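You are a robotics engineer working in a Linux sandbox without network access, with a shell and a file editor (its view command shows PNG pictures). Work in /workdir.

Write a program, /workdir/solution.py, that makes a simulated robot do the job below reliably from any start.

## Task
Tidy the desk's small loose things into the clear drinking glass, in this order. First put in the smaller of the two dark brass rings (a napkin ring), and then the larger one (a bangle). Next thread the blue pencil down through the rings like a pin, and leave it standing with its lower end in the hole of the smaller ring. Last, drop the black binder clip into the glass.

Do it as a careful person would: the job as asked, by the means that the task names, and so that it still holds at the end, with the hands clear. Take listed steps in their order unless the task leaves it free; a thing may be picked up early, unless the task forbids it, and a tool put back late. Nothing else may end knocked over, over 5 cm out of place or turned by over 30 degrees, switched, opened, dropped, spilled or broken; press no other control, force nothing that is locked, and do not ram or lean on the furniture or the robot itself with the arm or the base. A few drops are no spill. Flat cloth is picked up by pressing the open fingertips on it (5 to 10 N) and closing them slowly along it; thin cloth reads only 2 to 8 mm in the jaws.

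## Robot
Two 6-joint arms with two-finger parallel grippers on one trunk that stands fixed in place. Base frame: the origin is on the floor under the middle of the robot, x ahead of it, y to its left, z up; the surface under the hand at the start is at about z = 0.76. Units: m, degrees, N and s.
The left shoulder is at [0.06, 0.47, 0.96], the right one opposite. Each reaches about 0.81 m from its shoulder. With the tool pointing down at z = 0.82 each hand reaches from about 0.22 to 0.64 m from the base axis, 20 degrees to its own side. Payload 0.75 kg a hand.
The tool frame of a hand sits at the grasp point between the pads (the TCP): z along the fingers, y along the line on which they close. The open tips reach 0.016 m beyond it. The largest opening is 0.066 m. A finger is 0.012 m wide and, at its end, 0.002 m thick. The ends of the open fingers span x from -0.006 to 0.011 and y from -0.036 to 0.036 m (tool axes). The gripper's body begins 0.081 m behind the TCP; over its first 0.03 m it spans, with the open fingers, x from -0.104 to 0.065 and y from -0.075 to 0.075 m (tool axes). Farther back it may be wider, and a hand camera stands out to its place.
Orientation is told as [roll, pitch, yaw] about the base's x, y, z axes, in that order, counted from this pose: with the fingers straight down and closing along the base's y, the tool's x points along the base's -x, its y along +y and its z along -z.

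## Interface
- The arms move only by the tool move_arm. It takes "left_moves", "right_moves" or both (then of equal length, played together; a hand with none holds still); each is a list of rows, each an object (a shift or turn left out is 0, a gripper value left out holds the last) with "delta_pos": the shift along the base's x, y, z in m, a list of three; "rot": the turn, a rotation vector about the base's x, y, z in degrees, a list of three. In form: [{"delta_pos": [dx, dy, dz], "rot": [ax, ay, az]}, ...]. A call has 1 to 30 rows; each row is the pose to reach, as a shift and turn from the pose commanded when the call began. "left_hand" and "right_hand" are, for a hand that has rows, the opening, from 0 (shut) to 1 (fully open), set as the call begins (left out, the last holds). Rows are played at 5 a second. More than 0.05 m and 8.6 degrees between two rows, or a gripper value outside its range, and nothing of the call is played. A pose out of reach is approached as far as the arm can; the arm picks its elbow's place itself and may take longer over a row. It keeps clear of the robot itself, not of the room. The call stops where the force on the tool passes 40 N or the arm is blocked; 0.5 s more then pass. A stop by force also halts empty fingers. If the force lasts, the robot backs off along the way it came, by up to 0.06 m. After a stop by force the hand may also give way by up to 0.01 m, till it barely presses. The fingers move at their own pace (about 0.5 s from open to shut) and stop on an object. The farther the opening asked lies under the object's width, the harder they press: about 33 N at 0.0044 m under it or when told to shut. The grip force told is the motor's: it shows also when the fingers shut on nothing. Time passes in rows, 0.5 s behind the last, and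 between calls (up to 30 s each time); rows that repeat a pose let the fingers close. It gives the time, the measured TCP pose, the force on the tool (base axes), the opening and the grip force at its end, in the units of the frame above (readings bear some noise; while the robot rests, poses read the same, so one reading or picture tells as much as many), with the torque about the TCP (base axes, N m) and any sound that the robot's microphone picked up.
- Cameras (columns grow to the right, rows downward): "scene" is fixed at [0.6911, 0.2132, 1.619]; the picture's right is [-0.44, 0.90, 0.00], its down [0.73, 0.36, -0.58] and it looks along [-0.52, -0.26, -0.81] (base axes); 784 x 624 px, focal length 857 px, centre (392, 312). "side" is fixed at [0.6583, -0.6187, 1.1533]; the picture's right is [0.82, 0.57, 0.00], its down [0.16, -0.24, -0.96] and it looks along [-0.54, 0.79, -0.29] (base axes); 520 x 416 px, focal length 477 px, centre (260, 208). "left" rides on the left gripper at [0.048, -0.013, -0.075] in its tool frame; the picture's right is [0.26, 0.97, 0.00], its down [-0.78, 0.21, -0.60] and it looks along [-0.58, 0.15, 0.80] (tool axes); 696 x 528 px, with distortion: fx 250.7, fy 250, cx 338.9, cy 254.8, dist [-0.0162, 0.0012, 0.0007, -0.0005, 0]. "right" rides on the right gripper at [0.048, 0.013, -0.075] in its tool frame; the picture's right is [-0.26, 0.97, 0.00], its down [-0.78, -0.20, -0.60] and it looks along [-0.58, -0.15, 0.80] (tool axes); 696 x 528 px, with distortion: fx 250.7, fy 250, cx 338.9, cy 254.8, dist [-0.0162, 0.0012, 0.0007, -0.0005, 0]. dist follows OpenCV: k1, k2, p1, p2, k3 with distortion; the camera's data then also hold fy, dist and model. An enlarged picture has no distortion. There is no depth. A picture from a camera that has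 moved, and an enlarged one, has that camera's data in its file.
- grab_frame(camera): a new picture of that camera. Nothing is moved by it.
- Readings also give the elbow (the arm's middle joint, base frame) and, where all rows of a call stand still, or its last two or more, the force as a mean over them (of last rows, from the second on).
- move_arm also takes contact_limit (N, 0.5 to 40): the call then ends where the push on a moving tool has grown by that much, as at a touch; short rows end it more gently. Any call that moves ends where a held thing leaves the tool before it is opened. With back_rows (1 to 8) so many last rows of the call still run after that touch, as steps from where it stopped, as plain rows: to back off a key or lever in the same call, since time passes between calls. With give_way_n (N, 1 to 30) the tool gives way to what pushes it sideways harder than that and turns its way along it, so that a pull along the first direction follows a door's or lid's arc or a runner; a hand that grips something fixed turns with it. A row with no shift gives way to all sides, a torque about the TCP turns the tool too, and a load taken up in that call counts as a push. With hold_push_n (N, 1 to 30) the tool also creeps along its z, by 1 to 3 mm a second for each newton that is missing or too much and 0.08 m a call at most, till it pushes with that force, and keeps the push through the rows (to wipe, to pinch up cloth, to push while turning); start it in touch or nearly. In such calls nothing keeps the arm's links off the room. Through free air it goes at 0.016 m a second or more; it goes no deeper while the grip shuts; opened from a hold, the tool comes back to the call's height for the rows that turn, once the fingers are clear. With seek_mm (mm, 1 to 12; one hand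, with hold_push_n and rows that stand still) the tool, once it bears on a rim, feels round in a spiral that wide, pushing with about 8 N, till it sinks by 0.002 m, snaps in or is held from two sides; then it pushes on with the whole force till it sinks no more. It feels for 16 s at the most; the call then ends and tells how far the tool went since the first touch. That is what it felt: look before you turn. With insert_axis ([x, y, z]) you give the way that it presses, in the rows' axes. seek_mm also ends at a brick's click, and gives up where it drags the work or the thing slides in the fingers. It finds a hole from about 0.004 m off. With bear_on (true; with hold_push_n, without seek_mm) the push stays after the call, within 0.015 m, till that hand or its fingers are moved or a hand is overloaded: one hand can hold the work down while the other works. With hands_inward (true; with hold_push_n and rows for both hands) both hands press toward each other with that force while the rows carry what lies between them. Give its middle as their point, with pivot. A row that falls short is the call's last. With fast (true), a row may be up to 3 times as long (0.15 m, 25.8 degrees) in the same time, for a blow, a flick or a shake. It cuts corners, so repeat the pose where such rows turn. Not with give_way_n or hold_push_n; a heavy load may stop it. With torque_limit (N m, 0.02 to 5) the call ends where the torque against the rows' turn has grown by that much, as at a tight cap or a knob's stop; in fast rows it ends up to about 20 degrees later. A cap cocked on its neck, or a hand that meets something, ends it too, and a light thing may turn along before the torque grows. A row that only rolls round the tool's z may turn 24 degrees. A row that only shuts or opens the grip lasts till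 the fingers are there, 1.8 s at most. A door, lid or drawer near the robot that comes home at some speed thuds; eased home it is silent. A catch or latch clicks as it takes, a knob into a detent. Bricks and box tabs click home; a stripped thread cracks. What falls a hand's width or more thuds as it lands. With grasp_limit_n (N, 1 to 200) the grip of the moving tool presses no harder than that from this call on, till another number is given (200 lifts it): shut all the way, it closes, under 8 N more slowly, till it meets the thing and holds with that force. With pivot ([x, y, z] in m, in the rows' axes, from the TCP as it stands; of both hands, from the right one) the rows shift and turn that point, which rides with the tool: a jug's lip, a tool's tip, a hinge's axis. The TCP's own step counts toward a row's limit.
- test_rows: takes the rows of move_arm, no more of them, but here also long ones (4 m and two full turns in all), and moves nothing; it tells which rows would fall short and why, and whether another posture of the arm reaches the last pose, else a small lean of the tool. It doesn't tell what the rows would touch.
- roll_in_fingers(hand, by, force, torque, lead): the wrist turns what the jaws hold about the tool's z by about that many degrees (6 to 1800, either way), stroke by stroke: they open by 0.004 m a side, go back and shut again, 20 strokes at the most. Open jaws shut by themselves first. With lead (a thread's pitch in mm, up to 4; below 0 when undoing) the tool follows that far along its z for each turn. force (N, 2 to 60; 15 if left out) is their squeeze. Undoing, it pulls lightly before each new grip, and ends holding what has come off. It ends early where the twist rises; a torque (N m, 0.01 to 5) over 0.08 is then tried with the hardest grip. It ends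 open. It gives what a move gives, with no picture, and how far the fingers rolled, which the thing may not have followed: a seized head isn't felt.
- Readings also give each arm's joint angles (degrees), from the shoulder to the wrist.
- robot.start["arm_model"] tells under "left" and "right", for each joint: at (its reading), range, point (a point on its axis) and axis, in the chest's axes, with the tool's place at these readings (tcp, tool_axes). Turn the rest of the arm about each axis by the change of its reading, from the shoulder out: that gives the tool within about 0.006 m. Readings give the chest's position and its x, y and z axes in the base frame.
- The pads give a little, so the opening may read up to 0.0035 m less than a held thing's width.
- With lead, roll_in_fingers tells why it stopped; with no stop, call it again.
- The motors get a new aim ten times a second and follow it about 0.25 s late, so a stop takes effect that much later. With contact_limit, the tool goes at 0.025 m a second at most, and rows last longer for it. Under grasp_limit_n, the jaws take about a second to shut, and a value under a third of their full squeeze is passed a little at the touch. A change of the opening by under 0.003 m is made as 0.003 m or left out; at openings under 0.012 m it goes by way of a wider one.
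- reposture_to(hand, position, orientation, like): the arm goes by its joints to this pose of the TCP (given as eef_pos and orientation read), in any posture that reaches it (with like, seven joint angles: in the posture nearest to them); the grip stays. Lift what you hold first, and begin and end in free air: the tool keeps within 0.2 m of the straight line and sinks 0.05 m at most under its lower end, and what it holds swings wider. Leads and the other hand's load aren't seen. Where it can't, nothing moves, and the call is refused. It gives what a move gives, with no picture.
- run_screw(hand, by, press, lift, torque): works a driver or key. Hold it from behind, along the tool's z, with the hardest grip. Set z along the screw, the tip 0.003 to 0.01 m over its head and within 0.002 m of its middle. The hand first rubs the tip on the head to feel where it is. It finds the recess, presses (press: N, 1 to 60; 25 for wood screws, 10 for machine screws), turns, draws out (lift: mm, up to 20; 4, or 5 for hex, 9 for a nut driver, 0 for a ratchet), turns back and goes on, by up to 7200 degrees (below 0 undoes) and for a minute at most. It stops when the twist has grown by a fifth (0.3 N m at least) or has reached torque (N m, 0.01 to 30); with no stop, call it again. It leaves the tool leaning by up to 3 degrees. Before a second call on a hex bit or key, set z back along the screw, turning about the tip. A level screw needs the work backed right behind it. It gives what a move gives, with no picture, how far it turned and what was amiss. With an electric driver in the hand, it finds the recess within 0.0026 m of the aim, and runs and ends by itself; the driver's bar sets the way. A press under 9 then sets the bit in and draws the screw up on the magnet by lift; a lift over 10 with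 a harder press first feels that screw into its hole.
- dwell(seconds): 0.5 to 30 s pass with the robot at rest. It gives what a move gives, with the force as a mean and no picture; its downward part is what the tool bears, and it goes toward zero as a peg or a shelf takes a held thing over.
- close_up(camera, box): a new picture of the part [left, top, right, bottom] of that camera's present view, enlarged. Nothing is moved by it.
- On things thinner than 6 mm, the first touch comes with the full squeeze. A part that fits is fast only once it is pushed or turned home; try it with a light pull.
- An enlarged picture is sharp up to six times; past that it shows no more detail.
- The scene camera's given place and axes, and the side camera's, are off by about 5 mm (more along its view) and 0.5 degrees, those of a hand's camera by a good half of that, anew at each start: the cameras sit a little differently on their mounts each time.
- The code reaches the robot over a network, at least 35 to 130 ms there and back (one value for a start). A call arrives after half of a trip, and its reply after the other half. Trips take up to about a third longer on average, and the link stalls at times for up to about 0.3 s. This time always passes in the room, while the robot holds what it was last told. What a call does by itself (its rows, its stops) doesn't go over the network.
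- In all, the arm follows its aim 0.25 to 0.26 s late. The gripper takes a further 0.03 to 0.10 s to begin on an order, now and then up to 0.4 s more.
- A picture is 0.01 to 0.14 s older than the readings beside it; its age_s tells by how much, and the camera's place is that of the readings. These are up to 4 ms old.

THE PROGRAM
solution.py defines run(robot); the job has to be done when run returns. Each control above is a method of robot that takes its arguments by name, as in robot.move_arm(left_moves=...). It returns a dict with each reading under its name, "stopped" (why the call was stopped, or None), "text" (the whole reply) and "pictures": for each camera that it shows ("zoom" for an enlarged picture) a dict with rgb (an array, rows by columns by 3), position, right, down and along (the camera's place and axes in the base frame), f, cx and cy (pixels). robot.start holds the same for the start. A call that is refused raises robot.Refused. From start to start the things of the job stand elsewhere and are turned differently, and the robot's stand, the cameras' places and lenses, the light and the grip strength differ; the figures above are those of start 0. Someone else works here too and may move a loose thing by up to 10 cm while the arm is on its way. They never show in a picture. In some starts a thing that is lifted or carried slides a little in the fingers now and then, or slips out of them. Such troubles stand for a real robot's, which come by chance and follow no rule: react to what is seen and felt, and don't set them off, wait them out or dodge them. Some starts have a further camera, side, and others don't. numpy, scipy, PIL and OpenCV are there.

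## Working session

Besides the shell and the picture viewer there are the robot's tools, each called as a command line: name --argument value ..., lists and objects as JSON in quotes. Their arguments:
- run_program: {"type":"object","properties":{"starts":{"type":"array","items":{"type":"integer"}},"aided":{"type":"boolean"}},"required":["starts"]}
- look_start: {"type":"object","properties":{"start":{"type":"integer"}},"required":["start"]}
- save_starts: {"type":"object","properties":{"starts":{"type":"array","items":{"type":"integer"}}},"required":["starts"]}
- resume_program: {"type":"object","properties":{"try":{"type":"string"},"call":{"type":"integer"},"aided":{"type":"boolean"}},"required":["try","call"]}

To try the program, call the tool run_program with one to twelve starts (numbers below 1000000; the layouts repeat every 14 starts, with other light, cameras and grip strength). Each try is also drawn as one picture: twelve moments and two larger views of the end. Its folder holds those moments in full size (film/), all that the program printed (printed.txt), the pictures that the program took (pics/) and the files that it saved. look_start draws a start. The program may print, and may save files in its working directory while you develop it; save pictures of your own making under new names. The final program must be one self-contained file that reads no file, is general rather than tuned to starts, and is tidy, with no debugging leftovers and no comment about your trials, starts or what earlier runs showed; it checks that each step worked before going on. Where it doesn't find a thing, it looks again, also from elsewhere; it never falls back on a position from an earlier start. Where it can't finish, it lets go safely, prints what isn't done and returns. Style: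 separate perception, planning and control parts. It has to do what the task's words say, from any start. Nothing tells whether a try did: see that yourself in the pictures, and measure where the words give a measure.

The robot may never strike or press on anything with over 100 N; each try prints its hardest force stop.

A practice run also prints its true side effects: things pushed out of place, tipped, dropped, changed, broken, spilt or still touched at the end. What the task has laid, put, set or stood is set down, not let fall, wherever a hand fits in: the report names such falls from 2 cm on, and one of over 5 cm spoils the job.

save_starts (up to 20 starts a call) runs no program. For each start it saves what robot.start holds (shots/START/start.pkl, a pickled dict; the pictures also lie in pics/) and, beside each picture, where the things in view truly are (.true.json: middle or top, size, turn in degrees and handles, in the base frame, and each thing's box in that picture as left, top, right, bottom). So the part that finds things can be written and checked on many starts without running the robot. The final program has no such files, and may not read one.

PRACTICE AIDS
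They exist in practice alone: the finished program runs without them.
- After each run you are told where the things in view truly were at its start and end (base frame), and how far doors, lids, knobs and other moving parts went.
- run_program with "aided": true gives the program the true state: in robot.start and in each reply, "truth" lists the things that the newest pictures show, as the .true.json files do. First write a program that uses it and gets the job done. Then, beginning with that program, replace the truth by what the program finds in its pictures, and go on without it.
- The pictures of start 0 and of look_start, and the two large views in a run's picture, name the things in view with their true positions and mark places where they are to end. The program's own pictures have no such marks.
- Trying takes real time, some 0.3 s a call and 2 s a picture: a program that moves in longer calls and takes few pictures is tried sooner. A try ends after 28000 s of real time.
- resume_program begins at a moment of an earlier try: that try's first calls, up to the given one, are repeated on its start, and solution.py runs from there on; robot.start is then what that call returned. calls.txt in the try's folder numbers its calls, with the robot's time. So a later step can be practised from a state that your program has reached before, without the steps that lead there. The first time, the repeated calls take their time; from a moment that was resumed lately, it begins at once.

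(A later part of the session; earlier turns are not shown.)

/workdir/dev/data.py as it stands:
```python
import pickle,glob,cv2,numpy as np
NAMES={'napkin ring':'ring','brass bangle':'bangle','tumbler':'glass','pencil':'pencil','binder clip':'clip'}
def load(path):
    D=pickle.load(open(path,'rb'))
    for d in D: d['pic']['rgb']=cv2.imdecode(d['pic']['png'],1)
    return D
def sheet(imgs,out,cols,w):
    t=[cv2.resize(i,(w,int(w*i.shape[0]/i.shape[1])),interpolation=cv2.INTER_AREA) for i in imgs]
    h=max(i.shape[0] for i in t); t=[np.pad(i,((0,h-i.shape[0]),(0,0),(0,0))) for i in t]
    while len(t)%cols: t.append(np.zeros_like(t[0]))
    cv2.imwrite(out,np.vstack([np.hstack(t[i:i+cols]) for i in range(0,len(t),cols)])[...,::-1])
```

```bash
cd /workdir && cat src/40_control.py src/50_job.py dev/tail.py
```

```text
# ======================================================================================
# Control
# ======================================================================================


class Blocked(Exception):
    """A move ended against something."""


class Arm:
    """Moves one arm, and makes up for the play that friction leaves in its joints."""

    PLAY = np.array([0.11, 1.0, 0.3, 0.11, 0.11, 0.12])
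    ROWS_PER_CALL = 30

    def __init__(self, rig, side):
        self.rig, self.side = rig, side
        start = rig.reading
        self.kin = Kinematics(start["arm_model"][side], start["chest position"])
        self.forget_command()

    def forget_command(self):
        self.command = self.q
        self.slack = np.zeros(6)

    def read(self, name):
        return self.rig.reading[f"{self.side}_{name}"]

    @property
    def q(self):
        return self.kin.from_reading(self.read("joint angles"))

    @property
    def told_pose(self):
        axes = Rotation.from_euler("xyz", self.read("orientation"), degrees=True).as_matrix() @ TOOL_DOWN
        return np.array(self.read("eef_pos")), axes

    @property
    def pos(self):
        return self.kin.corrected(*self.told_pose)[0]

    @property
    def axes(self):
        return self.kin.corrected(*self.told_pose)[1]

    @property
    def gap(self):
        return self.read("finger_gap")

    @property
    def droop(self):
        """How far the joints lag behind their command, beyond what friction accounts for."""
        return self.command - self.q - self.slack * self.play(self.q)

    def play(self, q):
        """Half the width of each joint's dead band; the shoulder's grows with its load."""
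        reach = norm((self.kin.chain(q)[1] - self.kin.shoulder)[:2])
        return self.PLAY + np.array([0, 0.9 * max(reach - 0.35, 0), 0, 0, 0, 0])

    def send(self, rows, gap=None, **options):
        options[f"{self.side}_moves"] = [{"delta_pos": [float(x) for x in shift], "rot": [float(x) for x in spin]}
                                         for shift, spin in rows]
        if gap is not None:
            options[f"{self.side}_hand"] = float(np.clip(gap / FULL_GAP, 0, 1))
        self.rig.reading = self.rig.robot.move_arm(**options)
        if self.rig.reading["stopped"]:
            self.forget_command()
            raise Blocked(self.rig.reading["stopped"])

    def drive(self, aims, gap=None):
        """Command a list of joint angles, in rows that are short enough."""
        commands = [self.command]
        for aim in aims:
            pos, axes = self.kin.chain([commands[-1], aim])[2:]
            parts = 1 + int(max(norm(pos[1] - pos[0]) / 0.047, norm(turn_between(*axes)) / 8.2))
            commands.extend(np.linspace(commands[-1], aim, parts + 1)[1:])
        for first in range(0, len(commands) - 1, self.ROWS_PER_CALL):
            part = commands[first:first + self.ROWS_PER_CALL + 1]
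            pos, axes = self.kin.chain(part)[2:]
            self.command = part[-1]
            self.send([(p - pos[0], turn_between(axes[0], a)) for p, a in zip(pos[1:], axes[1:])], gap)
            if norm(self.told_pose[0] - pos[-1]) > 0.06:
                self.forget_command()
                raise Blocked("the arm fell short")

    def follow(self, path, gap=None):
        """Go through a list of joint angles; a joint that reverses is first taken across its dead band."""
        before, droop, aims = self.q, self.droop, []
        for q in path:
            self.slack = np.clip(self.slack + (q - before) / 0.1, -1, 1)
            aims.append(q + droop + self.slack * self.play(q))
            before = q
        self.drive(aims, gap)

    def relax(self, droop):
        """Stop pressing: each joint is told to stay where it is, with the droop that it has in free air."""
        self.slack = np.zeros(6)
        self.drive([self.q + droop])

    def line(self, pos, axes=None, step=0.02, gap=None):
        """Move the TCP along a straight line."""
        q = self.q
        from_pos, from_axes = self.kin.pose(q)
        shift = pos - self.pos
        spin = np.zeros(3) if axes is None else turn_between(self.axes, axes)
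        count = int(max(norm(shift) / step, norm(spin) / 5)) + 1
        share = np.linspace(0, 1, count + 1)[1:, None]
        self.follow(self.kin.joints(from_pos + share * shift, turn(share * spin) @ from_axes), gap)

    def trim(self, pos, within=0.0008, tries=3):
        """Take out a small error of position with the joints that have little play."""
        for _ in range(tries):
            error = pos - self.pos
            if not within < norm(error) < 0.02:
                return
            q = self.q
            shift, spin = self.kin.jacobian(q)
            with_shoulder = norm(error) > 0.005
            reluctance = np.diag([0.1, 0.1 if with_shoulder else 10, 0.1, 0.2, 0.1, 0.1])
            system = np.vstack([1000 * shift, (2.0 if with_shoulder else 0.3) * spin, reluctance])
            change = np.linalg.lstsq(system, np.r_[1000 * error, np.zeros(9)], rcond=None)[0]
            self.follow([q + change])

    def grip(self, gap, **options):
        self.send([(np.zeros(3), np.zeros(3))] * 2, gap, **options)


class Rig:
    """The robot, its newest readings and its two arms."""

    def __init__(self, robot):
        self.robot = robot
        self.reading = robot.start
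        self.arms = {side: Arm(self, side) for side in ("left", "right")}

    def other(self, arm):
        return next(other for other in self.arms.values() if other is not arm)

# ======================================================================================
# The job
# ======================================================================================

ORDER = (RING, BANGLE, PENCIL, CLIP)
LOOKOUTS = ((0.31, 0.2, 1.04), (0.47, 0.2, 1.04), (0.36, 0.32, 1.04), (0.4, 0.12, 1.02))
PARK = (0.3, 0.42, 1.06)
TRIES = 7


class Trouble(Exception):
    """A step did not work out."""


def own_side(arm, place):
    return np.array(place) * [1, np.sign(arm.kin.shoulder[1]), 1]


class Job:
    def __init__(self, robot):
        self.rig = Rig(robot)
        self.eyes = Eyes(self.rig)
        self.room = self.watch = self.planner = None
        self.held = None

    def survey(self):
        shots = list(self.eyes.first)
        for count, place in enumerate(LOOKOUTS):
            for arm in self.rig.arms.values():
                arm.follow(in_rows(arm.kin, np.linspace(arm.q, arm.kin.joints(own_side(arm, place), TOOL_DOWN), 40)))
            shots += [self.eyes.shoot(camera) for camera in self.eyes.gains]
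            things = self.eyes.calibrate(shots) if count else {}
            if len(things) == len(SURE):
                break
        if GLASS not in things:
            raise Trouble("the glass was not found")
        self.room = Room([self.eyes.corrected(shot) for shot in shots], things)
        self.watch, self.planner = Watch(self.eyes, self.room), Planner(self.rig, self.room, self.eyes)

    def travel(self, arm, pos, axes, gap=None):
        load = self.held.grip.hold() if self.held and self.held.arm is arm else None
        rows = self.planner.route(arm, pos, axes, gap or arm.gap, load)
        if rows is None:
            raise Trouble("there is no free way for the arm")
        arm.follow(rows, gap)

    def park(self, *arms):
        for arm in arms or self.rig.arms.values():
            if norm(arm.pos - own_side(arm, PARK)) > 0.03:
                self.travel(arm, own_side(arm, PARK), TOOL_DOWN)

    def holds(self, pick):
        return abs(pick.arm.gap - HELD_GAP[pick.grip.kind]) < (0.0045 if pick.grip.kind == PENCIL else 0.006)

    def check_hold(self):
        if not self.holds(self.held):
            raise Trouble(f"the {self.held.grip.kind} has slipped")

    def approach(self, pick):
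        arm, grip, kind = pick.arm, pick.grip, pick.grip.kind
        planned = thing = self.room.things[kind]
        for back in (HIGH_LOOK, LOW_LOOK, LOW_LOOK, LOW_LOOK):
            pos, axes = grip.pose(thing.point, grip.yaw_for(thing, pick.yaw))
            lookout = arm.kin.within_reach(pos - back * axes[:, 2], axes)
            if back == HIGH_LOOK:
                self.travel(arm, lookout, axes, FREE_GAP[kind])
            else:
                arm.line(lookout, axes)
            before, thing = thing, self.watch.thing(arm.side, kind)
            if thing is None:
                del self.room.things[kind]
                raise Trouble(f"the {kind} is not where it was")
            self.room.things[kind] = thing
            if thing.apart(planned) > 0.04:
                raise Trouble(f"the {kind} has moved")
            if back == LOW_LOOK and thing.apart(before) < 0.005:
                return grip.pose(thing.point, grip.yaw_for(thing, pick.yaw))
        raise Trouble(f"the {kind} does not lie still")

    def touch_down(self, arm, pos, axes):
        arm.line(pos + 0.022 * UP, axes)
        arm.trim(pos + 0.022 * UP)
        arm.line(pos + 0.009 * UP, step=0.007)
        droop = arm.droop
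        for _ in range(7):
            height = arm.pos[2]
            arm.line(at_height(arm.pos, height - 0.004))
            if height - arm.pos[2] < 0.002:
                arm.relax(droop)
                arm.trim(at_height(pos, arm.pos[2] + SKIM), within=0.0005)
                return
        raise Trouble("the desk was not felt")

    def rise(self, arm, height):
        arm.line(arm.kin.within_reach(arm.pos + height * UP, arm.axes), step=0.012)

    def take(self, pick):
        arm, kind = pick.arm, pick.grip.kind
        self.touch_down(arm, *self.approach(pick))
        arm.grip(0.0)
        for _ in range(4):
            if arm.gap > HELD_GAP[kind] + 0.006:
                self.rise(arm, 0.002)
        if not self.holds(pick):
            arm.grip(FREE_GAP[kind])
            raise Trouble(f"the fingers missed the {kind}")
        self.held = pick
        del self.room.things[kind]
        self.rise(arm, 0.03)
        self.check_hold()

    def set_down(self, place):
        arm, grip = self.held.arm, self.held.grip
        self.travel(arm, arm.kin.within_reach(place.pos + 0.04 * UP, place.axes), place.axes)
        self.touch_down(arm, place.pos, place.axes)
        self.let_go(FREE_GAP[grip.kind])
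        self.room.things[grip.kind] = grip.hold().placed(place.pos, place.axes)
        self.rise(arm, 0.04)

    def let_go(self, gap):
        arm, self.held = self.held.arm, None
        arm.grip(gap)

    def hover(self, arm, grip):
        for _ in range(4):
            release, planned = self.planner.release(arm, grip), self.room.things[GLASS].point
            if not np.isfinite(release.cost):
                raise Trouble(f"the {grip.kind} can't be brought to the glass as it is held")
            shift = np.zeros(3)
            for count, station in enumerate([*release.stations, *release.stations[-1:].repeat(3, axis=0)]):
                if count:
                    arm.line(station + shift, release.axes)
                else:
                    self.travel(arm, station, release.axes)
                if count >= 2:
                    arm.trim(station + shift)
                self.check_hold()
                change = self.watch.glass(arm.side, grip.hold().placed(arm.pos, arm.axes))
                if change is None:
                    self.watch.glance()
                    break
                shift = self.room.things[GLASS].point - planned
                if norm(shift) > 0.03 or count and change > 0.012:
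                    break
                if count >= 2 and change < 0.003:
                    rim = (self.room.things[GLASS].point[2] - REST_Z[GLASS]) * UP
                    return replace(release, pos=release.pos + shift * LEVEL + rim, stations=release.stations + shift)
        raise Trouble("the glass does not stand still, or is not to be seen")

    def put_in(self, arm, grip):
        release = self.hover(arm, grip)
        halfway = (release.pos + release.stations[-1]) / 2
        arm.line(halfway, release.axes, step=0.008)
        arm.trim(halfway)
        arm.line(release.pos, step=0.006)
        arm.trim(release.pos, within=0.0015, tries=2)
        self.check_hold()
        self.let_go(DROP_GAP[grip.kind])
        for station in release.stations[:0:-1]:
            arm.line(station, release.axes, step=0.012)
        views = self.watch.aligned(arm.side)
        self.park(arm)
        return views

    def post(self, observer, unlike, also=()):
        view = self.planner.viewpoint(observer, unlike, also)
        if not np.isfinite(view.cost):
            raise Trouble("no hand can look at the glass")
        self.travel(observer, view.pos, view.axes, FULL_GAP)

    def two_views(self, observer, views=(), top=0.03):
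        views = [*views, *self.watch.aligned("scene", top)]
        tried = [view.position for view in views]
        for _ in range(3):
            if len(views) < 2:
                self.post(observer, tried)
                tried.append(observer.pos)
                views += self.watch.aligned(observer.side, top)
        if not views:
            raise Trouble("the glass is not to be seen")
        return views

    def thread(self, arm, grip):
        observer, hold = self.rig.other(arm), grip.hold()
        release = self.planner.release(arm, grip)
        self.travel(arm, release.stations[0], release.axes)
        self.post(observer, [self.planner.scene_eye], [(release.pos, release.axes)])
        views = self.two_views(observer, self.watch.aligned(observer.side, 0.2), 0.2)
        pencil = fit_upright_pencil(views, hold.placed(arm.pos, arm.axes), 0.015)
        if pencil.score < 2:
            raise Trouble("the pencil is not to be seen over the glass")
        way = self.planner.pencil_line(arm)
        for back in (0.1, 0.05, 0.022, -0.002):
            tip = self.room.things[RING].point - back * way
            for _ in range(3):
                hold = pencil.held(arm.pos, arm.axes)
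                axes = aimed(arm.axes, hold.way, way) if angle_between(pencil.way, way) > 2.5 else arm.axes
                arm.line(tip - axes @ hold.point, axes, step=0.01)
                arm.trim(tip - arm.axes @ hold.point, within=0.0015, tries=2)
                self.check_hold()
                views = self.watch.aligned(observer.side, 0.15) + self.watch.aligned("scene", 0.15)
                if not views:
                    raise Trouble("the glass is not where it was")
                pencil = fit_upright_pencil(views, hold.placed(arm.pos, arm.axes), 0.004)
                if norm((pencil.point - tip) * [1, 1, 0.5]) < 0.004:
                    break
        self.let_go(DROP_GAP[PENCIL])
        arm.line(arm.pos - 0.07 * arm.axes[:, 2])
        self.park(arm)
        return self.watch.aligned(observer.side, 0.1)

    def inspect(self, kind, views):
        observer = min(self.rig.arms.values(), key=lambda arm: norm(arm.pos - self.room.things[GLASS].point))
        views = self.two_views(observer, views, 0.1 if kind == PENCIL else 0.03)
        if kind in RADIUS:
            thing = self.watch.ring_in_glass(views, kind)
        elif kind == PENCIL:
            thing = fit_upright_pencil(views, Thing(kind, self.room.things[RING].point - TUBE * UP, -UP), 0.015)
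        else:
            thing = Thing(kind, self.room.things[GLASS].point)
        if thing:
            self.room.things[kind] = thing
            self.room.inside.add(kind)

    def search(self, kind):
        for place in LOOKOUTS:
            for arm in self.rig.arms.values():
                self.travel(arm, own_side(arm, place), TOOL_DOWN, FULL_GAP)
                seen = self.watch.glance(arm.side)
                self.park(arm)
                if kind in seen:
                    return
        raise Trouble(f"the {kind} was not found")

    def clear_hands(self):
        if self.held and self.held.arm.gap > 0.002:
            place = self.planner.resting_place(self.held.arm, self.held.grip)
            if not np.isfinite(place.cost):
                raise Trouble("there is no place to set the thing down")
            self.set_down(place)
        self.held = None
        self.park()

    def attempt(self, kind):
        self.clear_hands()
        self.watch.glance()
        if kind not in self.room.things:
            self.search(kind)
        pick = self.planner.pick(kind)
        if not np.isfinite(pick.cost):
            raise Trouble(f"the {kind} can't be reached")
        self.planner.failed.append(pick)
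        self.take(pick)
        if pick.relay:
            self.set_down(pick.relay)
        else:
            self.inspect(kind, (self.thread if kind == PENCIL else self.put_in)(pick.arm, pick.grip))

    def do(self, kind):
        for _ in range(TRIES):
            try:
                self.attempt(kind)
            except (Trouble, Blocked) as trouble:
                print(trouble)
            if kind in self.room.inside:
                return
        raise Trouble(f"the {kind} is not in the glass")


def run(robot):
    job = Job(robot)
    job.survey()
    for kind in ORDER:
        job.do(kind)
    job.clear_hands()


# ---- development only
import pickle, time, traceback
np.set_printoptions(precision=4, suppress=True, linewidth=200)
_log = open('log.txt', 'w'); _rec = []; _truth = {}; _job = [None]
_KIND = {'napkin ring': RING, 'brass bangle': BANGLE, 'tumbler': GLASS, 'pencil': PENCIL, 'binder clip': CLIP}
def _yp(axes):
    yaw = azimuth_of(axes[:, 1]) - 90
    return f'yaw {yaw % 360:.0f} p {np.degrees(np.arctan2(axes[:, 2] @ heading(yaw), -axes[2, 2])):.0f}'
def _f(x):
    if isinstance(x, Thing): return f'<{x.kind[:6]} {x.point.round(4)} {x.way.round(2)} s{x.score:.2f}>'
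    if isinstance(x, Arm): return x.side
    if isinstance(x, Grip): return f'G({x.kind[:6]} p{x.pitch:.0f} r{x.round:.0f} b{x.back})'
    if isinstance(x, Pick): return f'Pick({x.arm and x.arm.side} {_f(x.grip)} yaw {x.yaw:.0f} c{x.cost:.1f} relay {_f(x.relay)})'
    if isinstance(x, Pose): return f'Pose({_f(x.pos)} {_f(x.axes)} c{x.cost:.1f})'
    if isinstance(x, View): return 'view'
    if isinstance(x, np.ndarray): return _yp(x) if x.shape == (3, 3) else str(x.round(4)) if x.size < 7 else f'arr{x.shape}'
    if isinstance(x, (list, tuple)): return '[' + ' '.join(map(_f, x)) + ']'
    if isinstance(x, float): return f'{x:.4f}'
    return str(x)[:60]
def _say(*a):
    j = _job[0]
    print(f'{j.rig.reading["clock"]:6.1f}' if j else '', *a, file=_log, flush=True)
def _wrap(owner, name, state=False, top=False):
    g = globals()
    fn = g[name] if owner is None else getattr(owner, name)
    def w(*a, **k):
        if top and _depth[0]: return fn(*a, **k)
        _depth[0] += owner is Planner
        try: r = fn(*a, **k)
        except Exception as e:
            _say(name, '!!', type(e).__name__, e); raise
        finally: _depth[0] -= owner is Planner
        arm = next((x.arm if isinstance(x, Pick) else x for x in a if isinstance(x, (Arm, Pick))), None)
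        _say(name, _f([x for x in a[owner is not None:] if not isinstance(x, (View, list))]), '->', _f(r), f'| {arm.pos.round(4)} gap {arm.gap:.4f} F {np.round(arm.read("wrist_force"))}' if state and arm else '')
        return r
    if owner is None: g[name] = w
    else: setattr(owner, name, w)
_depth = [0]
for _n in ('pick', 'release', 'viewpoint'): _wrap(Planner, _n, top=True)
for _n in ('travel', 'touch_down', 'attempt', 'set_down', 'search'):
    if hasattr(Job, _n): _wrap(Job, _n, state=True)
for _n in ('trim', 'grip', 'relax'): _wrap(Arm, _n, state=True)
_drive = Arm.drive
def _newdrive(self, aims, gap=None):
    _drive(self, aims, gap)
    if self.pos[2] < 0.80: _say('   low', self.pos.round(4), 'F', np.round(self.read('wrist_force')), 'lag', (self.command - self.q).round(2), 'slack', self.slack.round(1))
Arm.drive = _newdrive
for _n in ('thing', 'glass', 'glance'): _wrap(Watch, _n)
for _n in ('fit_ring', 'fit_upright_pencil'): _wrap(None, _n)
_align = align
def align(view, *a):
    v, m = _align(view, *a); g = a[0].point
    _say('align', f'{m:.2f}', 'shift', (1000 * (view.position + view.axes @ v.axes.T @ (g - v.position) - g)).round(1), 'tilt', turn_between(view.axes, v.axes).round(1), f'grain {1000 * v.grain(g):.2f}')
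    _rec[-1] = _rec[-1][:5] + ((v.position, v.axes, m),)
    return v, m
_look = Eyes.look
def _keep(self, camera, points=None):
    v = _look(self, camera, points); _rec.append((camera, _job[0].rig.reading['clock'], v, dict(_truth), dict(_job[0].room.things) if _job[0].room else {}, None))
    _say('  pic', len(_rec) - 1, camera, 'call', _job[0].rig.robot.n); return v
Eyes.look = _keep
class _Robot:
    def __init__(s, r): s.r = r; s.start = r.start; s.Refused = r.Refused; s.n = 0; s.odd = None
    def move_arm(s, **k):
        s.n += 1; r = s.r.move_arm(**k)
        if r['stopped']: _say('STOPPED call', s.n, r['stopped'])
        odd = [l for l in r['text'].split('\n') if l and not l.startswith(('left_', 'right_', 'clock', 'chest', 'truth', 'truly'))]
        if odd and odd != s.odd: _say('TEXT', str(odd)[:300])
        s.odd = odd
        return r
    def grab_frame(s, **k): return s.seen(s.r.grab_frame(**k))
    def close_up(s, **k): return s.seen(s.r.close_up(**k))
    def seen(s, r):
        s.n += 1
        for t in r.get('truth') or []:
            if t['name'] in _KIND:
                new = (t['centre'], t['yaw'], t['tilt'])
                if _truth.get(t['name']) != new: _say('  TRUE', t['name'], *new)
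                _truth[t['name']] = new
        return r
_init = Job.__init__
def _newinit(self, robot): _init(self, robot); _job[0] = self
Job.__init__ = _newinit
_run = run
def run(robot):
    t0 = time.process_time()
    try: _run(_Robot(robot))
    except Exception: _say(traceback.format_exc()); print(traceback.format_exc()[-600:])
    j = _job[0]
    if j and j.room: _say('END', _f(list(j.room.things.values())), j.room.inside, 'cpu', round(time.process_time() - t0))
    out = []
    for cam, t, v, tr, th, al in _rec:
        d = dict(v.__dict__); g = j.eyes.gains[cam]
        d['rgb'] = cv2.imencode('.png', np.clip(np.round(v.rgb / g), 0, 255).astype(np.uint8))[1]; d['clear'] = cv2.imencode('.png', v.clear.astype(np.uint8))[1]
        out.append(dict(al=al, cam=cam, t=t, view=d, gains=g, truth=tr, things={k: (x.point, x.way) for k, x in th.items()}))
    pickle.dump(out, open('rec.pkl', 'wb'))
```

```bash
cd /workdir && cat dev/lg.sh dev/tp.py | head -70; for s in 0 2 3 4 5 6; do echo "== $s"; grep -E "low|relax" runs/023_start$s/log.txt | awk '/relax/{printf "  <R>\n"; next} {gsub(/[\[\]]/," "); printf "%.1f/%d ", ($5-0.76)*1000, $9}' | cut -c1-150; done
```

```text
#!/bin/sh
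# lg.sh RUN FROM TO : filtered log between two clock times
awk -v a=${2:-0} -v b=${3:-9999} '$1+0>=a && $1+0<=b' /workdir/runs/$1/log.txt | grep -v -e 'joints allow' -e ' trim ' -e '  low ' -e ' relax ' | grep -v -e "${X:-zzzz}" | sed 's/ -> None//; s/\] \+/] /g; s/  \+/ /g' | cut -c1-${W:-170}
exec(open('/workdir/dev/env.py').read())
import json,os
def truths(s):
    T={}
    for f in sorted(glob.glob(f'/workdir/shots/{s}/pics/*.true.json')):
        for t in json.load(open(f))['things']: T[t['name']+('' if t['name'] in KIND else str(np.round(t['centre'],2)))]=t
    return T
def fake(s):
    T=truths(s); st=shotset(s); rig=Rig(FakeRobot(st))
    things={k:true_thing(T[n]) for n,k in KIND.items()}
    room=Room.__new__(Room); room.things=things; room.inside=set(); room.back=max(t.spine()[0][:,0].max() for t in things.values())+0.12; room.front=min(t.spine()[0][:,0].min() for t in things.values()); eyes=Eyes(rig)
    ticks=[np.arange(l,h,room.CELL) for l,h in zip(room.LOW,room.HIGH)]; cells=grid(*ticks).reshape(*map(len,ticks),3)
    filled=np.zeros(cells.shape[:3],bool)
    balm=lambda T:next((np.array(t['centre']) for t in T.values() if t['name']=='balm jar'),np.array([0.54,0.07,0.781]))
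    T0=truths(0);T1=truths(4)
    for t,off in [(t,balm(T)-balm(X)) for X in (T0,T1) for t in X.values()]:
        if t['name'] in KIND or 'size' not in t or t['name'].startswith('monit'): continue
        c=np.array(t['centre'])+off; rel=(cells-c)@axis_turn(2,t['yaw'])
        m=(abs(rel[...,0])<t['size'][0]/2)&(abs(rel[...,1])<t['size'][1]/2)
        if t['name'] in('balm jar','vitamin bottle','lid'): m=np.hypot(rel[...,0],rel[...,1])<t['size'][0]/2
        filled|=m&(cells[...,2]<t['foot_top_z'][1]+0.005)
    room.distance=room.CELL*(ndimage.distance_transform_edt(~filled)-ndimage.distance_transform_edt(filled))
    for side,a in rig.arms.items():
        q=a.kin.joints(np.array([0.30,0.42*np.sign(a.kin.shoulder[1]),1.06]),TOOL_DOWN); setq(a,q)
    return rig,room,Planner(rig,room,eyes)
def setq(a,q):
    r=a.rig.reading; j=np.zeros(7); j[a.kin.JOINTS]=q*a.kin.signs; r[a.side+'_joint angles']=j
    p,R=a.kin.chain(q)[2:]; r[a.side+'_eef_pos']=p; r[a.side+'_orientation']=Rotation.from_matrix(R@TOOL_DOWN.T).as_euler('xyz',degrees=True)
def yp(axes):
    yaw=azimuth_of(axes[:,1])-90; return round(yaw%360),round(float(np.degrees(np.arctan2(axes[:,2]@heading(yaw),-axes[2,2]))))
if __name__=='__main__':
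  for s in map(int,sys.argv[1:]):
    rig,room,P=fake(s)
    for kind in (RING,BANGLE,PENCIL,CLIP)[:int(os.environ.get("N",4))]:
        for n in range(3):
            t0=time.time(); p=P.pick(kind); dt=time.time()-t0
            if not np.isfinite(p.cost): print(s,kind,'NONE'); break
            g=p.grip; txt=f'{s} {kind[:6]} {p.arm.side[0]} yaw {p.yaw%360:.0f} p {g.pitch} r{g.round} b{g.back} cost {p.cost:.1f} [{dt:.1f}s]'
            if p.relay:
                room.things[kind]=g.hold().placed(p.relay.pos,p.relay.axes); print(txt,'RELAY',room.things[kind].point.round(2),round(azimuth_of(room.things[kind].way)))
            else:
                r=P.release(p.arm,g); th=g.hold().placed(r.pos,r.axes); print(txt,'rel',yp(r.axes),f'z {th.point[2]:.3f} c {r.cost:.1f}'); break
        G=room.things[GLASS].point
        if kind==RING: room.things[kind]=Thing(kind,at_height(G,0.778))
        if kind==BANGLE: room.things[kind]=Thing(kind,at_height(G,0.834),th.way); high=-unit(th.way*LEVEL)
        if kind==PENCIL: tip=at_height(G-0.008*high,FLOOR_Z); room.things[kind]=Thing(kind,tip,unit(tip-at_height(G+0.0155*high,0.849)))
        room.inside.add(kind)
== 0
-760.0/0 -760.0/0 -760.0/0 -760.0/0 -760.0/0 -760.0/0 -760.0/0 -760.0/0 39.7/5 37.9/5 39.6/3 28.8/5 23.9/6 20.6/5 18.6/12 18.6/18 18.7/2   <R>
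19.4/-2 20.7/-1 19.7/0 -760.0/0 -760.0/0 -760.0/0 -760.0/0 -760.0/0 -760.0/0 -760.0/0 -760.0/0 39.2/6 38.3/3 38.5/2 39.1/0 29.9/3 27.4/6 23.2/5 19.6/6
18.6/-3 20.4/-3 19.7/0 -760.0/0 -760.0/0 -760.0/0 -760.0/0 -760.0/0 -760.0/0 37.6/4 39.0/2 39.6/2 27.8/6 -760.0/0 23.5/6 19.2/6 14.9/6 14.8/24 14.7/3 
15.1/-5 16.3/-4 16.4/-2 -760.0/0 -760.0/0 -760.0/0 -760.0/0 38.3/-4 39.5/-7 27.0/5 24.5/5 21.3/6 17.3/8 17.3/12 17.2/-1   <R>
17.3/-3 19.0/-3 19.2/0 -760.0/0 -760.0/0 -760.0/0 -760.0/0 39.7/6 38.1/5 38.2/4 38.3/1 28.8/6 25.7/5 20.5/5 18.6/4 18.1/0   <R>
18.3/-3 20.7/-2 -760.0/0 19.7/0 -760.0/0 -760.0/0 -760.0/0 -760.0/0 -760.0/0 -760.0/0 -760.0/0 -760.0/0 -760.0/0 -760.0/0 -760.0/0 -760.0/0 -760.0/0 -
19.5/-1 22.2/-1 21.7/-2 -760.0/0 -760.0/0 -760.0/0 -760.0/0 -760.0/0 -760.0/0 -760.0/0 -760.0/0 -760.0/0 -760.0/0 -760.0/0 
== 2
-760.0/0 -760.0/0 -760.0/0 -760.0/0 -760.0/0 -760.0/0 -760.0/0 -760.0/0 39.7/3 30.7/4 26.8/5 22.5/5 19.8/7 19.7/12 19.9/-1   <R>
21.2/-1 -760.0/0 -760.0/0 -760.0/0 -760.0/0 38.9/5 38.4/2 39.5/2 28.1/5 24.4/5 19.9/6 18.0/12 18.1/2   <R>
18.4/-3 19.8/-4 19.9/-1 -760.0/0 -760.0/0 -760.0/0 -760.0/0 -760.0/0 -760.0/0 35.2/2 39.7/2 28.0/4 24.1/6 23.8/8 21.7/-2   <R>
21.9/-4 22.4/-3 24.6/-2 -760.0/0 -760.0/0 -760.0/0 -760.0/0 -760.0/0 -760.0/0 -760.0/0 -760.0/0 -760.0/0 39.7/4 25.0/5 20.3/5 17.7/6 17.3/10 17.8/-2  
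21.6/-1 17.1/1 18.2/-2 -760.0/0 -760.0/0 -760.0/0 
== 3
-760.0/0 -760.0/0 -760.0/0 -760.0/0 -760.0/0 -760.0/0 -760.0/0 38.7/2 25.1/5 25.4/4 24.9/-3   <R>
24.7/-4 25.1/-5 28.6/-3 -760.0/0 -760.0/0 37.3/1 24.4/5 20.5/5 15.8/4 14.6/7 14.7/-1   <R>
17.3/-1 17.4/0 15.2/0 38.7/-9 -760.0/0 -760.0/0 -760.0/0 -760.0/0 -760.0/0 -760.0/0 -760.0/0 39.6/3 39.6/3 28.1/5 24.1/4 19.4/4 17.3/8 17.3/14 17.4/-2
19.5/-2 19.7/0 19.7/0 -760.0/0 -760.0/0 -760.0/0 -760.0/0 -760.0/0 38.4/5 37.2/2 39.4/1 29.2/5 24.4/7 21.2/6 19.5/8 19.4/-1   <R>
19.6/-3 19.8/-3 21.1/-2 -760.0/0 -760.0/0 -760.0/0 -760.0/0 37.8/5 24.1/6 19.1/5 15.4/5 14.0/9 14.0/-1   <R>
15.7/-2 15.8/0 15.1/-1 -760.0/0 -760.0/0 -760.0/0 -760.0/0 -760.0/0 39.3/6 38.2/6 38.1/2 38.1/-1 28.3/5 24.5/6 19.7/5 17.7/12 17.5/24 17.5/1   <R>
18.1/-2 19.7/-2 18.5/-1 -760.0/0 -760.0/0 -760.0/0 -760.0/0 -760.0/0 -760.0/0 -760.0/0 -760.0/0 -760.0/0 -760.0/0 -760.0/0 -760.0/0 36.5/4 36.9/4 38.4
19.3/0 19.1/-2 16.2/-2 -760.0/0 -760.0/0 -760.0/0 36.2/4 36.9/4 37.9/3 27.5/6 27.4/7 27.4/0   <R>
28.0/-4 28.1/-3 27.8/-4 -760.0/0 -760.0/0 -760.0/0 -760.0/0 -760.0/0 37.0/4 37.4/4 37.8/3 37.8/2 25.5/4 20.2/6 20.1/9 20.5/-2   <R>
22.0/-1 24.2/-2 20.6/-1 -760.0/0 -760.0/0 
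== 4
-760.0/0 -760.0/0 -760.0/0 -760.0/0 -760.0/0 -760.0/0 -760.0/0 37.9/6 36.5/2 -760.0/0 38.7/2 26.7/5 22.3/6 18.3/5 17.7/13 17.8/-1   <R>
18.1/-3 19.8/-2 18.4/-1 -760.0/0 -760.0/0 -760.0/0 -760.0/0 -760.0/0 -760.0/0 -760.0/0 -760.0/0 -760.0/0 37.3/4 37.7/3 37.8/2 37.3/1 27.6/6 23.5/4 19.
19.5/0 19.7/-1 18.0/0 -760.0/0 -760.0/0 -760.0/0 -760.0/0 -760.0/0 39.2/5 38.0/4 37.8/3 -760.0/0 26.4/24 26.3/28 26.3/16   <R>
26.4/14 26.4/13 26.4/13 -760.0/0 40.0/-9 -760.0/0 -760.0/0 -760.0/0 -760.0/0 -760.0/0 -760.0/0 -760.0/0 -760.0/0 -760.0/0 -760.0/0 -760.0/0 37.9/3 37.
18.8/-2 21.6/-2 18.7/0 -760.0/0 -760.0/0 -760.0/0 -760.0/0 -760.0/0 -760.0/0 -760.0/0 
== 5
-760.0/0 -760.0/0 -760.0/0 -760.0/0 -760.0/0 -760.0/0 -760.0/0 -760.0/0 39.4/5 38.8/4 38.6/4 -760.0/0 38.5/1 29.4/6 24.9/5 21.9/5 18.5/9 -760.0/0 18.4
19.1/-1 19.9/-2 -760.0/0 -760.0/0 -760.0/0 -760.0/0 39.5/5 38.5/4 38.6/2 27.1/5 22.2/4 20.7/5 20.9/-1   <R>
21.6/-2 21.8/-2 22.1/-2 -760.0/0 -760.0/0 -760.0/0 -760.0/0 -760.0/0 -760.0/0 39.8/3 39.2/4 -760.0/0 -760.0/0 29.0/6 23.9/5 20.0/6 17.9/11 17.8/18 17.
-760.0/0 17.7/-3 19.2/-2 -760.0/0 -760.0/0 -760.0/0 -760.0/0 -760.0/0 -760.0/0 -760.0/0 -760.0/0 -760.0/0 -760.0/0 -760.0/0 -760.0/0 -760.0/0 38.9/1 3
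36.9/-2 39.9/-1 31.9/0 -760.0/0 -760.0/0 -760.0/0 -760.0/0 39.5/5 39.3/2 39.7/2 33.7/7 32.1/10 32.1/0   <R>
33.0/1 33.7/0 33.6/1 -760.0/0 -760.0/0 -760.0/0 40.0/2 29.9/4 26.5/5 25.2/6 25.2/-1   <R>
26.5/-1 27.0/-2 27.0/-2 -760.0/0 -760.0/0 -760.0/0 -760.0/0 -760.0/0 -760.0/0 
== 6
-760.0/0 -760.0/0 -760.0/0 -760.0/0 -760.0/0 -760.0/0 -760.0/0 -760.0/0 39.4/6 26.8/7 22.9/7 18.1/6 17.6/17 17.6/1   <R>
18.4/-2 19.5/-2 18.4/-1 -760.0/0 -760.0/0 -760.0/0 -760.0/0 -760.0/0 -760.0/0 -760.0/0 39.8/5 38.7/4 39.8/2 -760.0/0 30.9/5 23.7/2 19.8/4 18.0/7 -760.
23.0/0 19.6/1 21.6/1 -760.0/0 -760.0/0 -760.0/0 -760.0/0 -760.0/0 -760.0/0 -760.0/0 39.4/6 -760.0/0 37.8/3 38.7/1 39.7/2 -760.0/0 27.9/7 23.6/7 -760.0
21.4/-8 21.5/-4 20.3/-7 -760.0/0 -760.0/0 -760.0/0 -760.0/0 -760.0/0 -760.0/0 -760.0/0 -760.0/0 -760.0/0 -760.0/0 -760.0/0 38.9/7 38.7/3 38.1/3 27.2/6
-760.0/0 24.8/-6 25.8/-5 -760.0/0 27.9/-3 -760.0/0 -760.0/0 -760.0/0 -760.0/0 -760.0/0 38.3/6 38.6/3 38.7/0 28.4/6 23.8/5 20.5/6 19.3/17 19.4/3   <R>
20.0/-3 20.4/-4 -760.0/0 -760.0/0 -760.0/0 -760.0/0 -760.0/0 -760.0/0 -760.0/0 -760.0/0 39.5/5 -760.0/0 26.6/6 22.7/8 21.5/18 21.6/1   <R>
21.9/-5 22.8/-3 23.0/-4 -760.0/0 -760.0/0 -760.0/0 -760.0/0 -760.0/0 37.7/7 38.2/2 38.4/2 27.9/7 23.8/7 20.5/9 20.3/27 20.5/1   <R>
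21.4/-4 21.5/-4 -760.0/0 -760.0/0 -760.0/0 -760.0/0 -760.0/0 -760.0/0 
```

```bash
cd /workdir && cat > dev/td.py <<'E'
import sys,re
for d in sys.argv[1:]:
    print('==',d); row=[]
    for l in open(f'/workdir/runs/{d}/log.txt'):
        w=re.sub(r'[\[\]]',' ',l).split()
        if len(w)>1 and w[1]=='low': row.append(f'{(float(w[4])-0.76)*1000:.1f}/{float(w[8]):.0f}')
        elif len(w)>1 and w[1]=='relax': print('  ',' '.join(row[-7:-1])); row=[]
E
python dev/td.py 023_start0 023_start3 023_start4 023_start5; X='pic\|align' W=200 sh dev/lg.sh 023_start4 100 400 | head -70
```

```text
== 023_start0
   39.6/3 28.8/5 23.9/6 20.6/5 18.6/12 18.6/18
   39.1/0 29.9/3 27.4/6 23.2/5 19.6/6 18.1/13
   39.6/2 27.8/6 23.5/6 19.2/6 14.9/6 14.8/24
   39.5/-7 27.0/5 24.5/5 21.3/6 17.3/8 17.3/12
   38.2/4 38.3/1 28.8/6 25.7/5 20.5/5 18.6/4
   20.7/-2 19.7/0 37.7/4 22.6/6 19.3/6 18.5/8
== 023_start3
   38.7/2 25.1/5 25.4/4
   28.6/-3 37.3/1 24.4/5 20.5/5 15.8/4 14.6/7
   39.6/3 28.1/5 24.1/4 19.4/4 17.3/8 17.3/14
   37.2/2 39.4/1 29.2/5 24.4/7 21.2/6 19.5/8
   21.1/-2 37.8/5 24.1/6 19.1/5 15.4/5 14.0/9
   38.1/-1 28.3/5 24.5/6 19.7/5 17.7/12 17.5/24
   38.4/4 38.4/4 27.2/5 23.4/5 17.1/6 16.9/5
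   16.2/-2 36.2/4 36.9/4 37.9/3 27.5/6 27.4/7
   37.4/4 37.8/3 37.8/2 25.5/4 20.2/6 20.1/9
== 023_start4
   36.5/2 38.7/2 26.7/5 22.3/6 18.3/5 17.7/13
   37.8/2 37.3/1 27.6/6 23.5/4 19.0/5 17.6/10
   18.0/-0 39.2/5 38.0/4 37.8/3 26.4/24 26.3/28
   38.3/3 38.7/2 29.8/5 24.9/5 19.3/5 18.8/8
== 023_start5
   38.5/1 29.4/6 24.9/5 21.9/5 18.5/9 18.4/13
   39.5/5 38.5/4 38.6/2 27.1/5 22.2/4 20.7/5
   39.2/4 29.0/6 23.9/5 20.0/6 17.9/11 17.8/18
   17.7/-3 19.2/-2 38.9/1 35.8/1 29.8/3 28.8/5
   31.9/0 39.5/5 39.3/2 39.7/2 33.7/7 32.1/10
   33.7/0 33.6/1 40.0/2 29.9/4 26.5/5 25.2/6
 100.5 travel [right [0.2961 0.0476 0.9538] yaw 170 p 0] | [0.297 0.0496 0.9563] gap 0.0109 F [10. 16. -1.]
 100.5 TRUE brass bangle [0.297, 0.028, 0.931] 32.0 28
 100.5 glass [right <bangle [0.2958 0.0292 0.9328] [-0.07 -0.47 0.88] s0.00>] -> 0.0070 
 101.8 TRUE brass bangle [0.296, 0.039, 0.903] 31.0 30
 101.8 glass [right <bangle [0.294 0.04 0.9049] [-0.09 -0.49 0.87] s0.00>] -> 0.0027 
 105.9 TRUE brass bangle [0.327, 0.097, 0.885] 32.0 29
 105.9 glass [right <bangle [0.3257 0.0985 0.8868] [-0.08 -0.48 0.88] s0.00>] -> 0.0022 
 111.4 grip [0.0260] | [0.3259 0.1215 0.8729] gap 0.0260 F [3. 3. 5.]
 114.5 TRUE brass bangle [0.33, 0.101, 0.835] 39.0 33
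 123.2 travel [right [ 0.3 -0.42 1.06] yaw 0 p 0] | [ 0.3021 -0.4197 1.0643] gap 0.0260 F [10. 3. 5.]
 123.2 fit_ring [<bangle [0.3256 0.1017 0.847 ] [0. 0. 1.] s0.00> [[0] [0] arr(11,)] arr(17,)] -> <bangle [0.3244 0.1025 0.8326] [-0.09 -0.57 0.82] s0.63> 
 123.2 attempt [bangle] 
 123.2 glance [] -> {'pencil', 'binder clip', 'glass'} 
 130.7 travel [left [0.4256 0.1607 0.872 ] yaw 354 p -30 0.0280] | [0.4171 0.159 0.8547] gap 0.0281 F [ 5. -3. 5.]
 130.7 thing [left pencil] -> <pencil [0.2425 0.1746 0.764 ] [-1. 0.08 0. ] s0.60> 
 131.9 thing [left pencil] -> <pencil [0.2286 0.1744 0.764 ] [-1. 0.08 0. ] s0.46> 
 133.1 thing [left pencil] -> <pencil [0.2309 0.1728 0.764 ] [-1. 0.07 0. ] s0.52> 
 142.1 touch_down [left [0.3808 0.1626 0.7767] yaw 356 p -30] | [0.3796 0.163 0.7864] gap 0.0273 F [-14. 10. 13.]
 143.3 grip [0.0000] | [0.3802 0.1593 0.7862] gap 0.0061 F [-13. 7. 11.]
 144.5 release [left G(pencil p-30 r180 b0.14)] -> Pose([0.326 0.102 0.9228] yaw 30 p 55 c1.4) 
 152.5 travel [left [0.326 0.102 1.0578] yaw 30 p 55] | [0.3242 0.0977 1.0634] gap 0.0060 F [ 2. -7. 7.]
 152.5 viewpoint [right] -> Pose([ 0.4095 -0.0244 0.9859] yaw 120 p 44 c4.5) 
 158.4 travel [right [ 0.4095 -0.0244 0.9859] yaw 120 p 44 0.0660] | [ 0.4073 -0.0235 0.9655] gap 0.0658 F [-17. -13. -2.]
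 158.4 TRUE pencil [0.328, 0.083, 1.007] -114.0 87
 158.4 fit_upright_pencil [<pencil [0.3264 0.0986 0.9106] [-0.05 -0.04 -1. ] s0.00> 0.0150] -> <pencil [0.3237 0.0799 0.9143] [-0.05 -0.05 -1. ] s2.00> 
 162.3 TRUE pencil [0.346, 0.104, 0.964] -178.0 85
 162.3 fit_upright_pencil [<pencil [0.3353 0.1052 0.8713] [-0.12 -0. -0.99] s2.00> 0.0040] -> <pencil [0.3342 0.106 0.8707] [-0.13 -0. -0.99] s2.00> 
 167.0 TRUE pencil [0.339, 0.101, 0.91] -176.0 84
 167.0 fit_upright_pencil [<pencil [0.3274 0.1046 0.818 ] [-0.13 -0. -0.99] s2.00> 0.0040] -> <pencil [0.3254 0.1029 0.8175] [-0.13 0. -0.99] s2.00> 
 170.1 TRUE pencil [0.339, 0.104, 0.883] -173.0 84
 170.1 TRUE pencil [0.338, 0.104, 0.883] -173.0 84
 170.1 fit_upright_pencil [<pencil [0.3252 0.1053 0.7916] [-0.12 -0. -0.99] s2.00> 0.0040] -> <pencil [0.3237 0.1049 0.7918] [-0.13 -0. -0.99] s2.00> 
 172.4 TRUE pencil [0.337, 0.102, 0.86] -173.0 84
 172.4 fit_upright_pencil [<pencil [0.3227 0.1041 0.7689] [-0.13 -0. -0.99] s2.00> 0.0040] -> <pencil [0.3214 0.1033 0.7705] [-0.14 -0.01 -0.99] s2.00> 
 174.6 grip [0.0280] | [0.3367 0.1173 0.9152] gap 0.0279 F [ 2. -5. 4.]
 180.1 travel [left [0.3 0.42 1.06] yaw 0 p 0] | [0.3025 0.4181 1.0731] gap 0.0279 F [13. -2. 6.]
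 180.1 TRUE napkin ring [0.327, 0.101, 0.778] -178.0 0
 180.1 TRUE pencil [0.357, 0.094, 0.848] 176.0 67
 180.1 fit_upright_pencil [<pencil [0.3224 0.1045 0.7648] [-0. -0. -1.] s0.00> 0.0150] -> <pencil [0.311 0.1027 0.77 ] [-0.48 0.1 -0.87] s2.00> 
 180.1 attempt [pencil] 
 186.8 travel [right [ 0.3 -0.42 1.06] yaw 0 p 0] | [ 0.2962 -0.4208 1.0658] gap 0.0658 F [11. 2. 4.]
 186.8 glance [] -> {'binder clip', 'glass'} 
 196.7 travel [right [ 0.471 -0.054 0.872] yaw 271 p -30 0.0500] | [ 0.4614 -0.057 0.8528] gap 0.0499 F [-13. -11. 2.]
 196.7 thing [right binder clip] -> <binder [0.4713 0.0114 0.766 ] [-0.02 -1. 0. ] s0.58> 
 198.2 thing [right binder clip] -> <binder [0.4716 0.0108 0.766 ] [-0.02 -1. 0. ] s0.52> 
 209.2 touch_down [right [0.4715 0.0027 0.7767] yaw 269 p -30] | [0.4716 0.002 0.7787] gap 0.0499 F [10. 11. -0.]
 210.9 grip [0.0000] | [0.4714 0.0016 0.7785] gap 0.0310 F [4. 4. 0.]
 212.2 release [right G(binder p-30 r0 b0.001)] -> Pose([0.32 0.0942 0.8663] yaw 60 p 30 c5.5) 
 221.8 travel [right [0.3052 0.0663 0.9619] yaw 60 p 30] | [0.303 0.0684 0.9659] gap 0.0310 F [2. 2. 6.]
 221.8 TRUE binder clip [0.31, 0.077, 0.968] -29.0 61
 221.8 glass [right <binder [0.3053 0.0733 0.9536] [0.26 0.42 0.87] s0.00>] -> 0.0044 
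 223.2 TRUE binder clip [0.323, 0.095, 0.927] -30.0 60
 223.2 glass [right <binder [0.3183 0.0905 0.9124] [0.25 0.44 0.86] s0.00>] -> 0.0051 
 227.0 TRUE binder clip [0.327, 0.102, 0.895] -31.0 60
 227.0 glass [right <binder [0.3233 0.0976 0.8797] [0.25 0.44 0.86] s0.00>] -> 0.0013 
 233.8 grip [0.0390] | [0.3199 0.0928 0.8649] gap 0.0390 F [-2. -8. 2.]
 236.5 TRUE brass bangle [0.33, 0.101, 0.834] 39.0 33
 236.5 TRUE pencil [0.357, 0.094, 0.848] 175.0 64
 236.5 TRUE binder clip [0.329, 0.106, 0.84] -69.0 74
 242.3 travel [right [ 0.3 -0.42 1.06] yaw 0 p 0] | [ 0.3 -0.4233 1.0723] gap 0.0390 F [11. 3. 4.]
 242.3 attempt [binder clip] 
 242.3 END [<glass [0.3269 0.1004 0.8525] [0. 0. 1.] s0.68> <napkin [0.3237 0.1032 0.7763] [0.04 0.02 1. ] s0.69> <bangle [0.3257 0.1012 0.8381] [-0.09 -0.57 0.82] s0.63> <pencil [0.3123 0.1013 0.7755
```

```bash
cd /workdir && cat dev/env.py | head -40; cat dev/t12.py; time python dev/t12.py | tail -60
```

```text
import sys,glob,time; sys.path.insert(0,'/workdir/dev')
from data import *
for _f in sorted(glob.glob('/workdir/src/[0-4]*.py')): exec(compile(open(_f).read(),_f,'exec'))
np.set_printoptions(precision=4,suppress=True,linewidth=200)
def shotset(s):
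    d=pickle.load(open(f'/workdir/shots/{s}/start.pkl','rb')); return d
def axes_of(d,side): return Rotation.from_euler('xyz',d[side+'_orientation'],degrees=True).as_matrix()@TOOL_DOWN
KIND={'napkin ring':RING,'brass bangle':BANGLE,'tumbler':GLASS,'pencil':PENCIL,'binder clip':CLIP}
def true_thing(t):
    k=KIND[t['name']]; c=np.array(t['centre'])
    if k==PENCIL: w=heading(t['yaw']); return Thing(k,c+w*0.086,w)
    if k==CLIP: w=heading(t['yaw']+90); return Thing(k,at_height(c-w*0.0155,REST_Z[k]),w)
    return Thing(k,at_height(c,REST_Z[k]))
def views_of(path):
    """calibrated views of a collection run"""
    D=load(path); gains={d['cam']:white_balance(d['pic']['rgb']) for d in D if d['tag']=='start'}
    mount={}
    for side in('left','right'):
        mount[side]=fit_mount([Shot(side,View(d['pic'],gains[side]),d['tcp'],d['axes'],d['gap']) for d in D if d['cam']==side and d['tag'] in('start','near','far')])
    for d in D:
        v=View(d['pic'],gains[d['cam']])
        if d['cam'] in mount: v=v.moved(d['axes']@mount[d['cam']]); hide_fingers(v,d['tcp'],d['axes'],d['gap'])
        d['view']=v; d['true']={KIND[t['name']]:true_thing(t) for t in d['truth'] or [] if t['name'] in KIND}
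    return D
class FakeRobot:
    def __init__(s,start): s.start=start
def offline(s):
    """rig, eyes and room from a collection run"""
    D=load(f'/workdir/runs/012_start{s}/data.pkl'); st=shotset(s%20)
    st['pictures']={d['cam']:d['pic'] for d in D if d['tag']=='start'}
    rig=Rig(FakeRobot(st)); eyes=Eyes(rig)
    shots=[Shot(d['cam'],View(d['pic'],eyes.gains[d['cam']]),d['pic']['position'] if d['tcp'] is None else d['tcp'],d['axes'],d['gap']) for d in D if d['tag'] in('start','near','far') and d['cam']!='side']
    eyes.first=shots[:3]
    things=eyes.calibrate(shots); room=Room([eyes.corrected(x) for x in shots],things)
    T={}
    for d in D[:10]:
        for t in d['truth'] or []: T[t['name']+(str(t['centre']) if t['name']=='lid' else '')]=t
    return rig,eyes,room,T
import sys,re; args=sys.argv[1:]; __name__='x'
exec(open('/workdir/dev/rec.py').read())
def cases(runs):
    for run in runs:
        R=rec(run); L=open(glob.glob(f'/workdir/runs/{run}*/log.txt')[0]).read().split('\n')
        for a,b in zip(L,L[1:]):
            m=re.search(r'pic (\d+)',a); n=re.search(r'glass \[\w+ <(\w+) \[([^\]]*)\] \[([^\]]*)\]',b)
            if m and n:
                kind={'napkin':RING,'bangle':BANGLE,'binder':CLIP}[n[1]]
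                yield run,int(m[1]),R[int(m[1])],Thing(kind,np.array(n[2].split(),float),unit(np.array(n[3].split(),float)))
NAME={RING:'napkin ring',BANGLE:'brass bangle',CLIP:'binder clip'}
if args:
  for run,i,r,load in cases(args):
    if load.kind==CLIP: continue
    off=load.point-np.array(r['truth'][NAME[load.kind]][0]); G=at_height(np.array(r['truth']['tumbler'][0]),REST_Z[GLASS])+off
    v=r['view']; f=find_things(v,GLASS,r['things'][GLASS].point,(0.025,0.025),0.4)
    seen=v.shows(G+circle(RADIUS[GLASS],72)).mean()
    print(run[2:],i,load.kind[:4],'off',(1000*off).round(0),'seen %.2f'%seen,*[f'{(1000*(t.point-G)).round(0)} {t.score:.2f}' for t in f[:2]])
real	0m0.940s
user	0m0.608s
sys	0m0.133s
```

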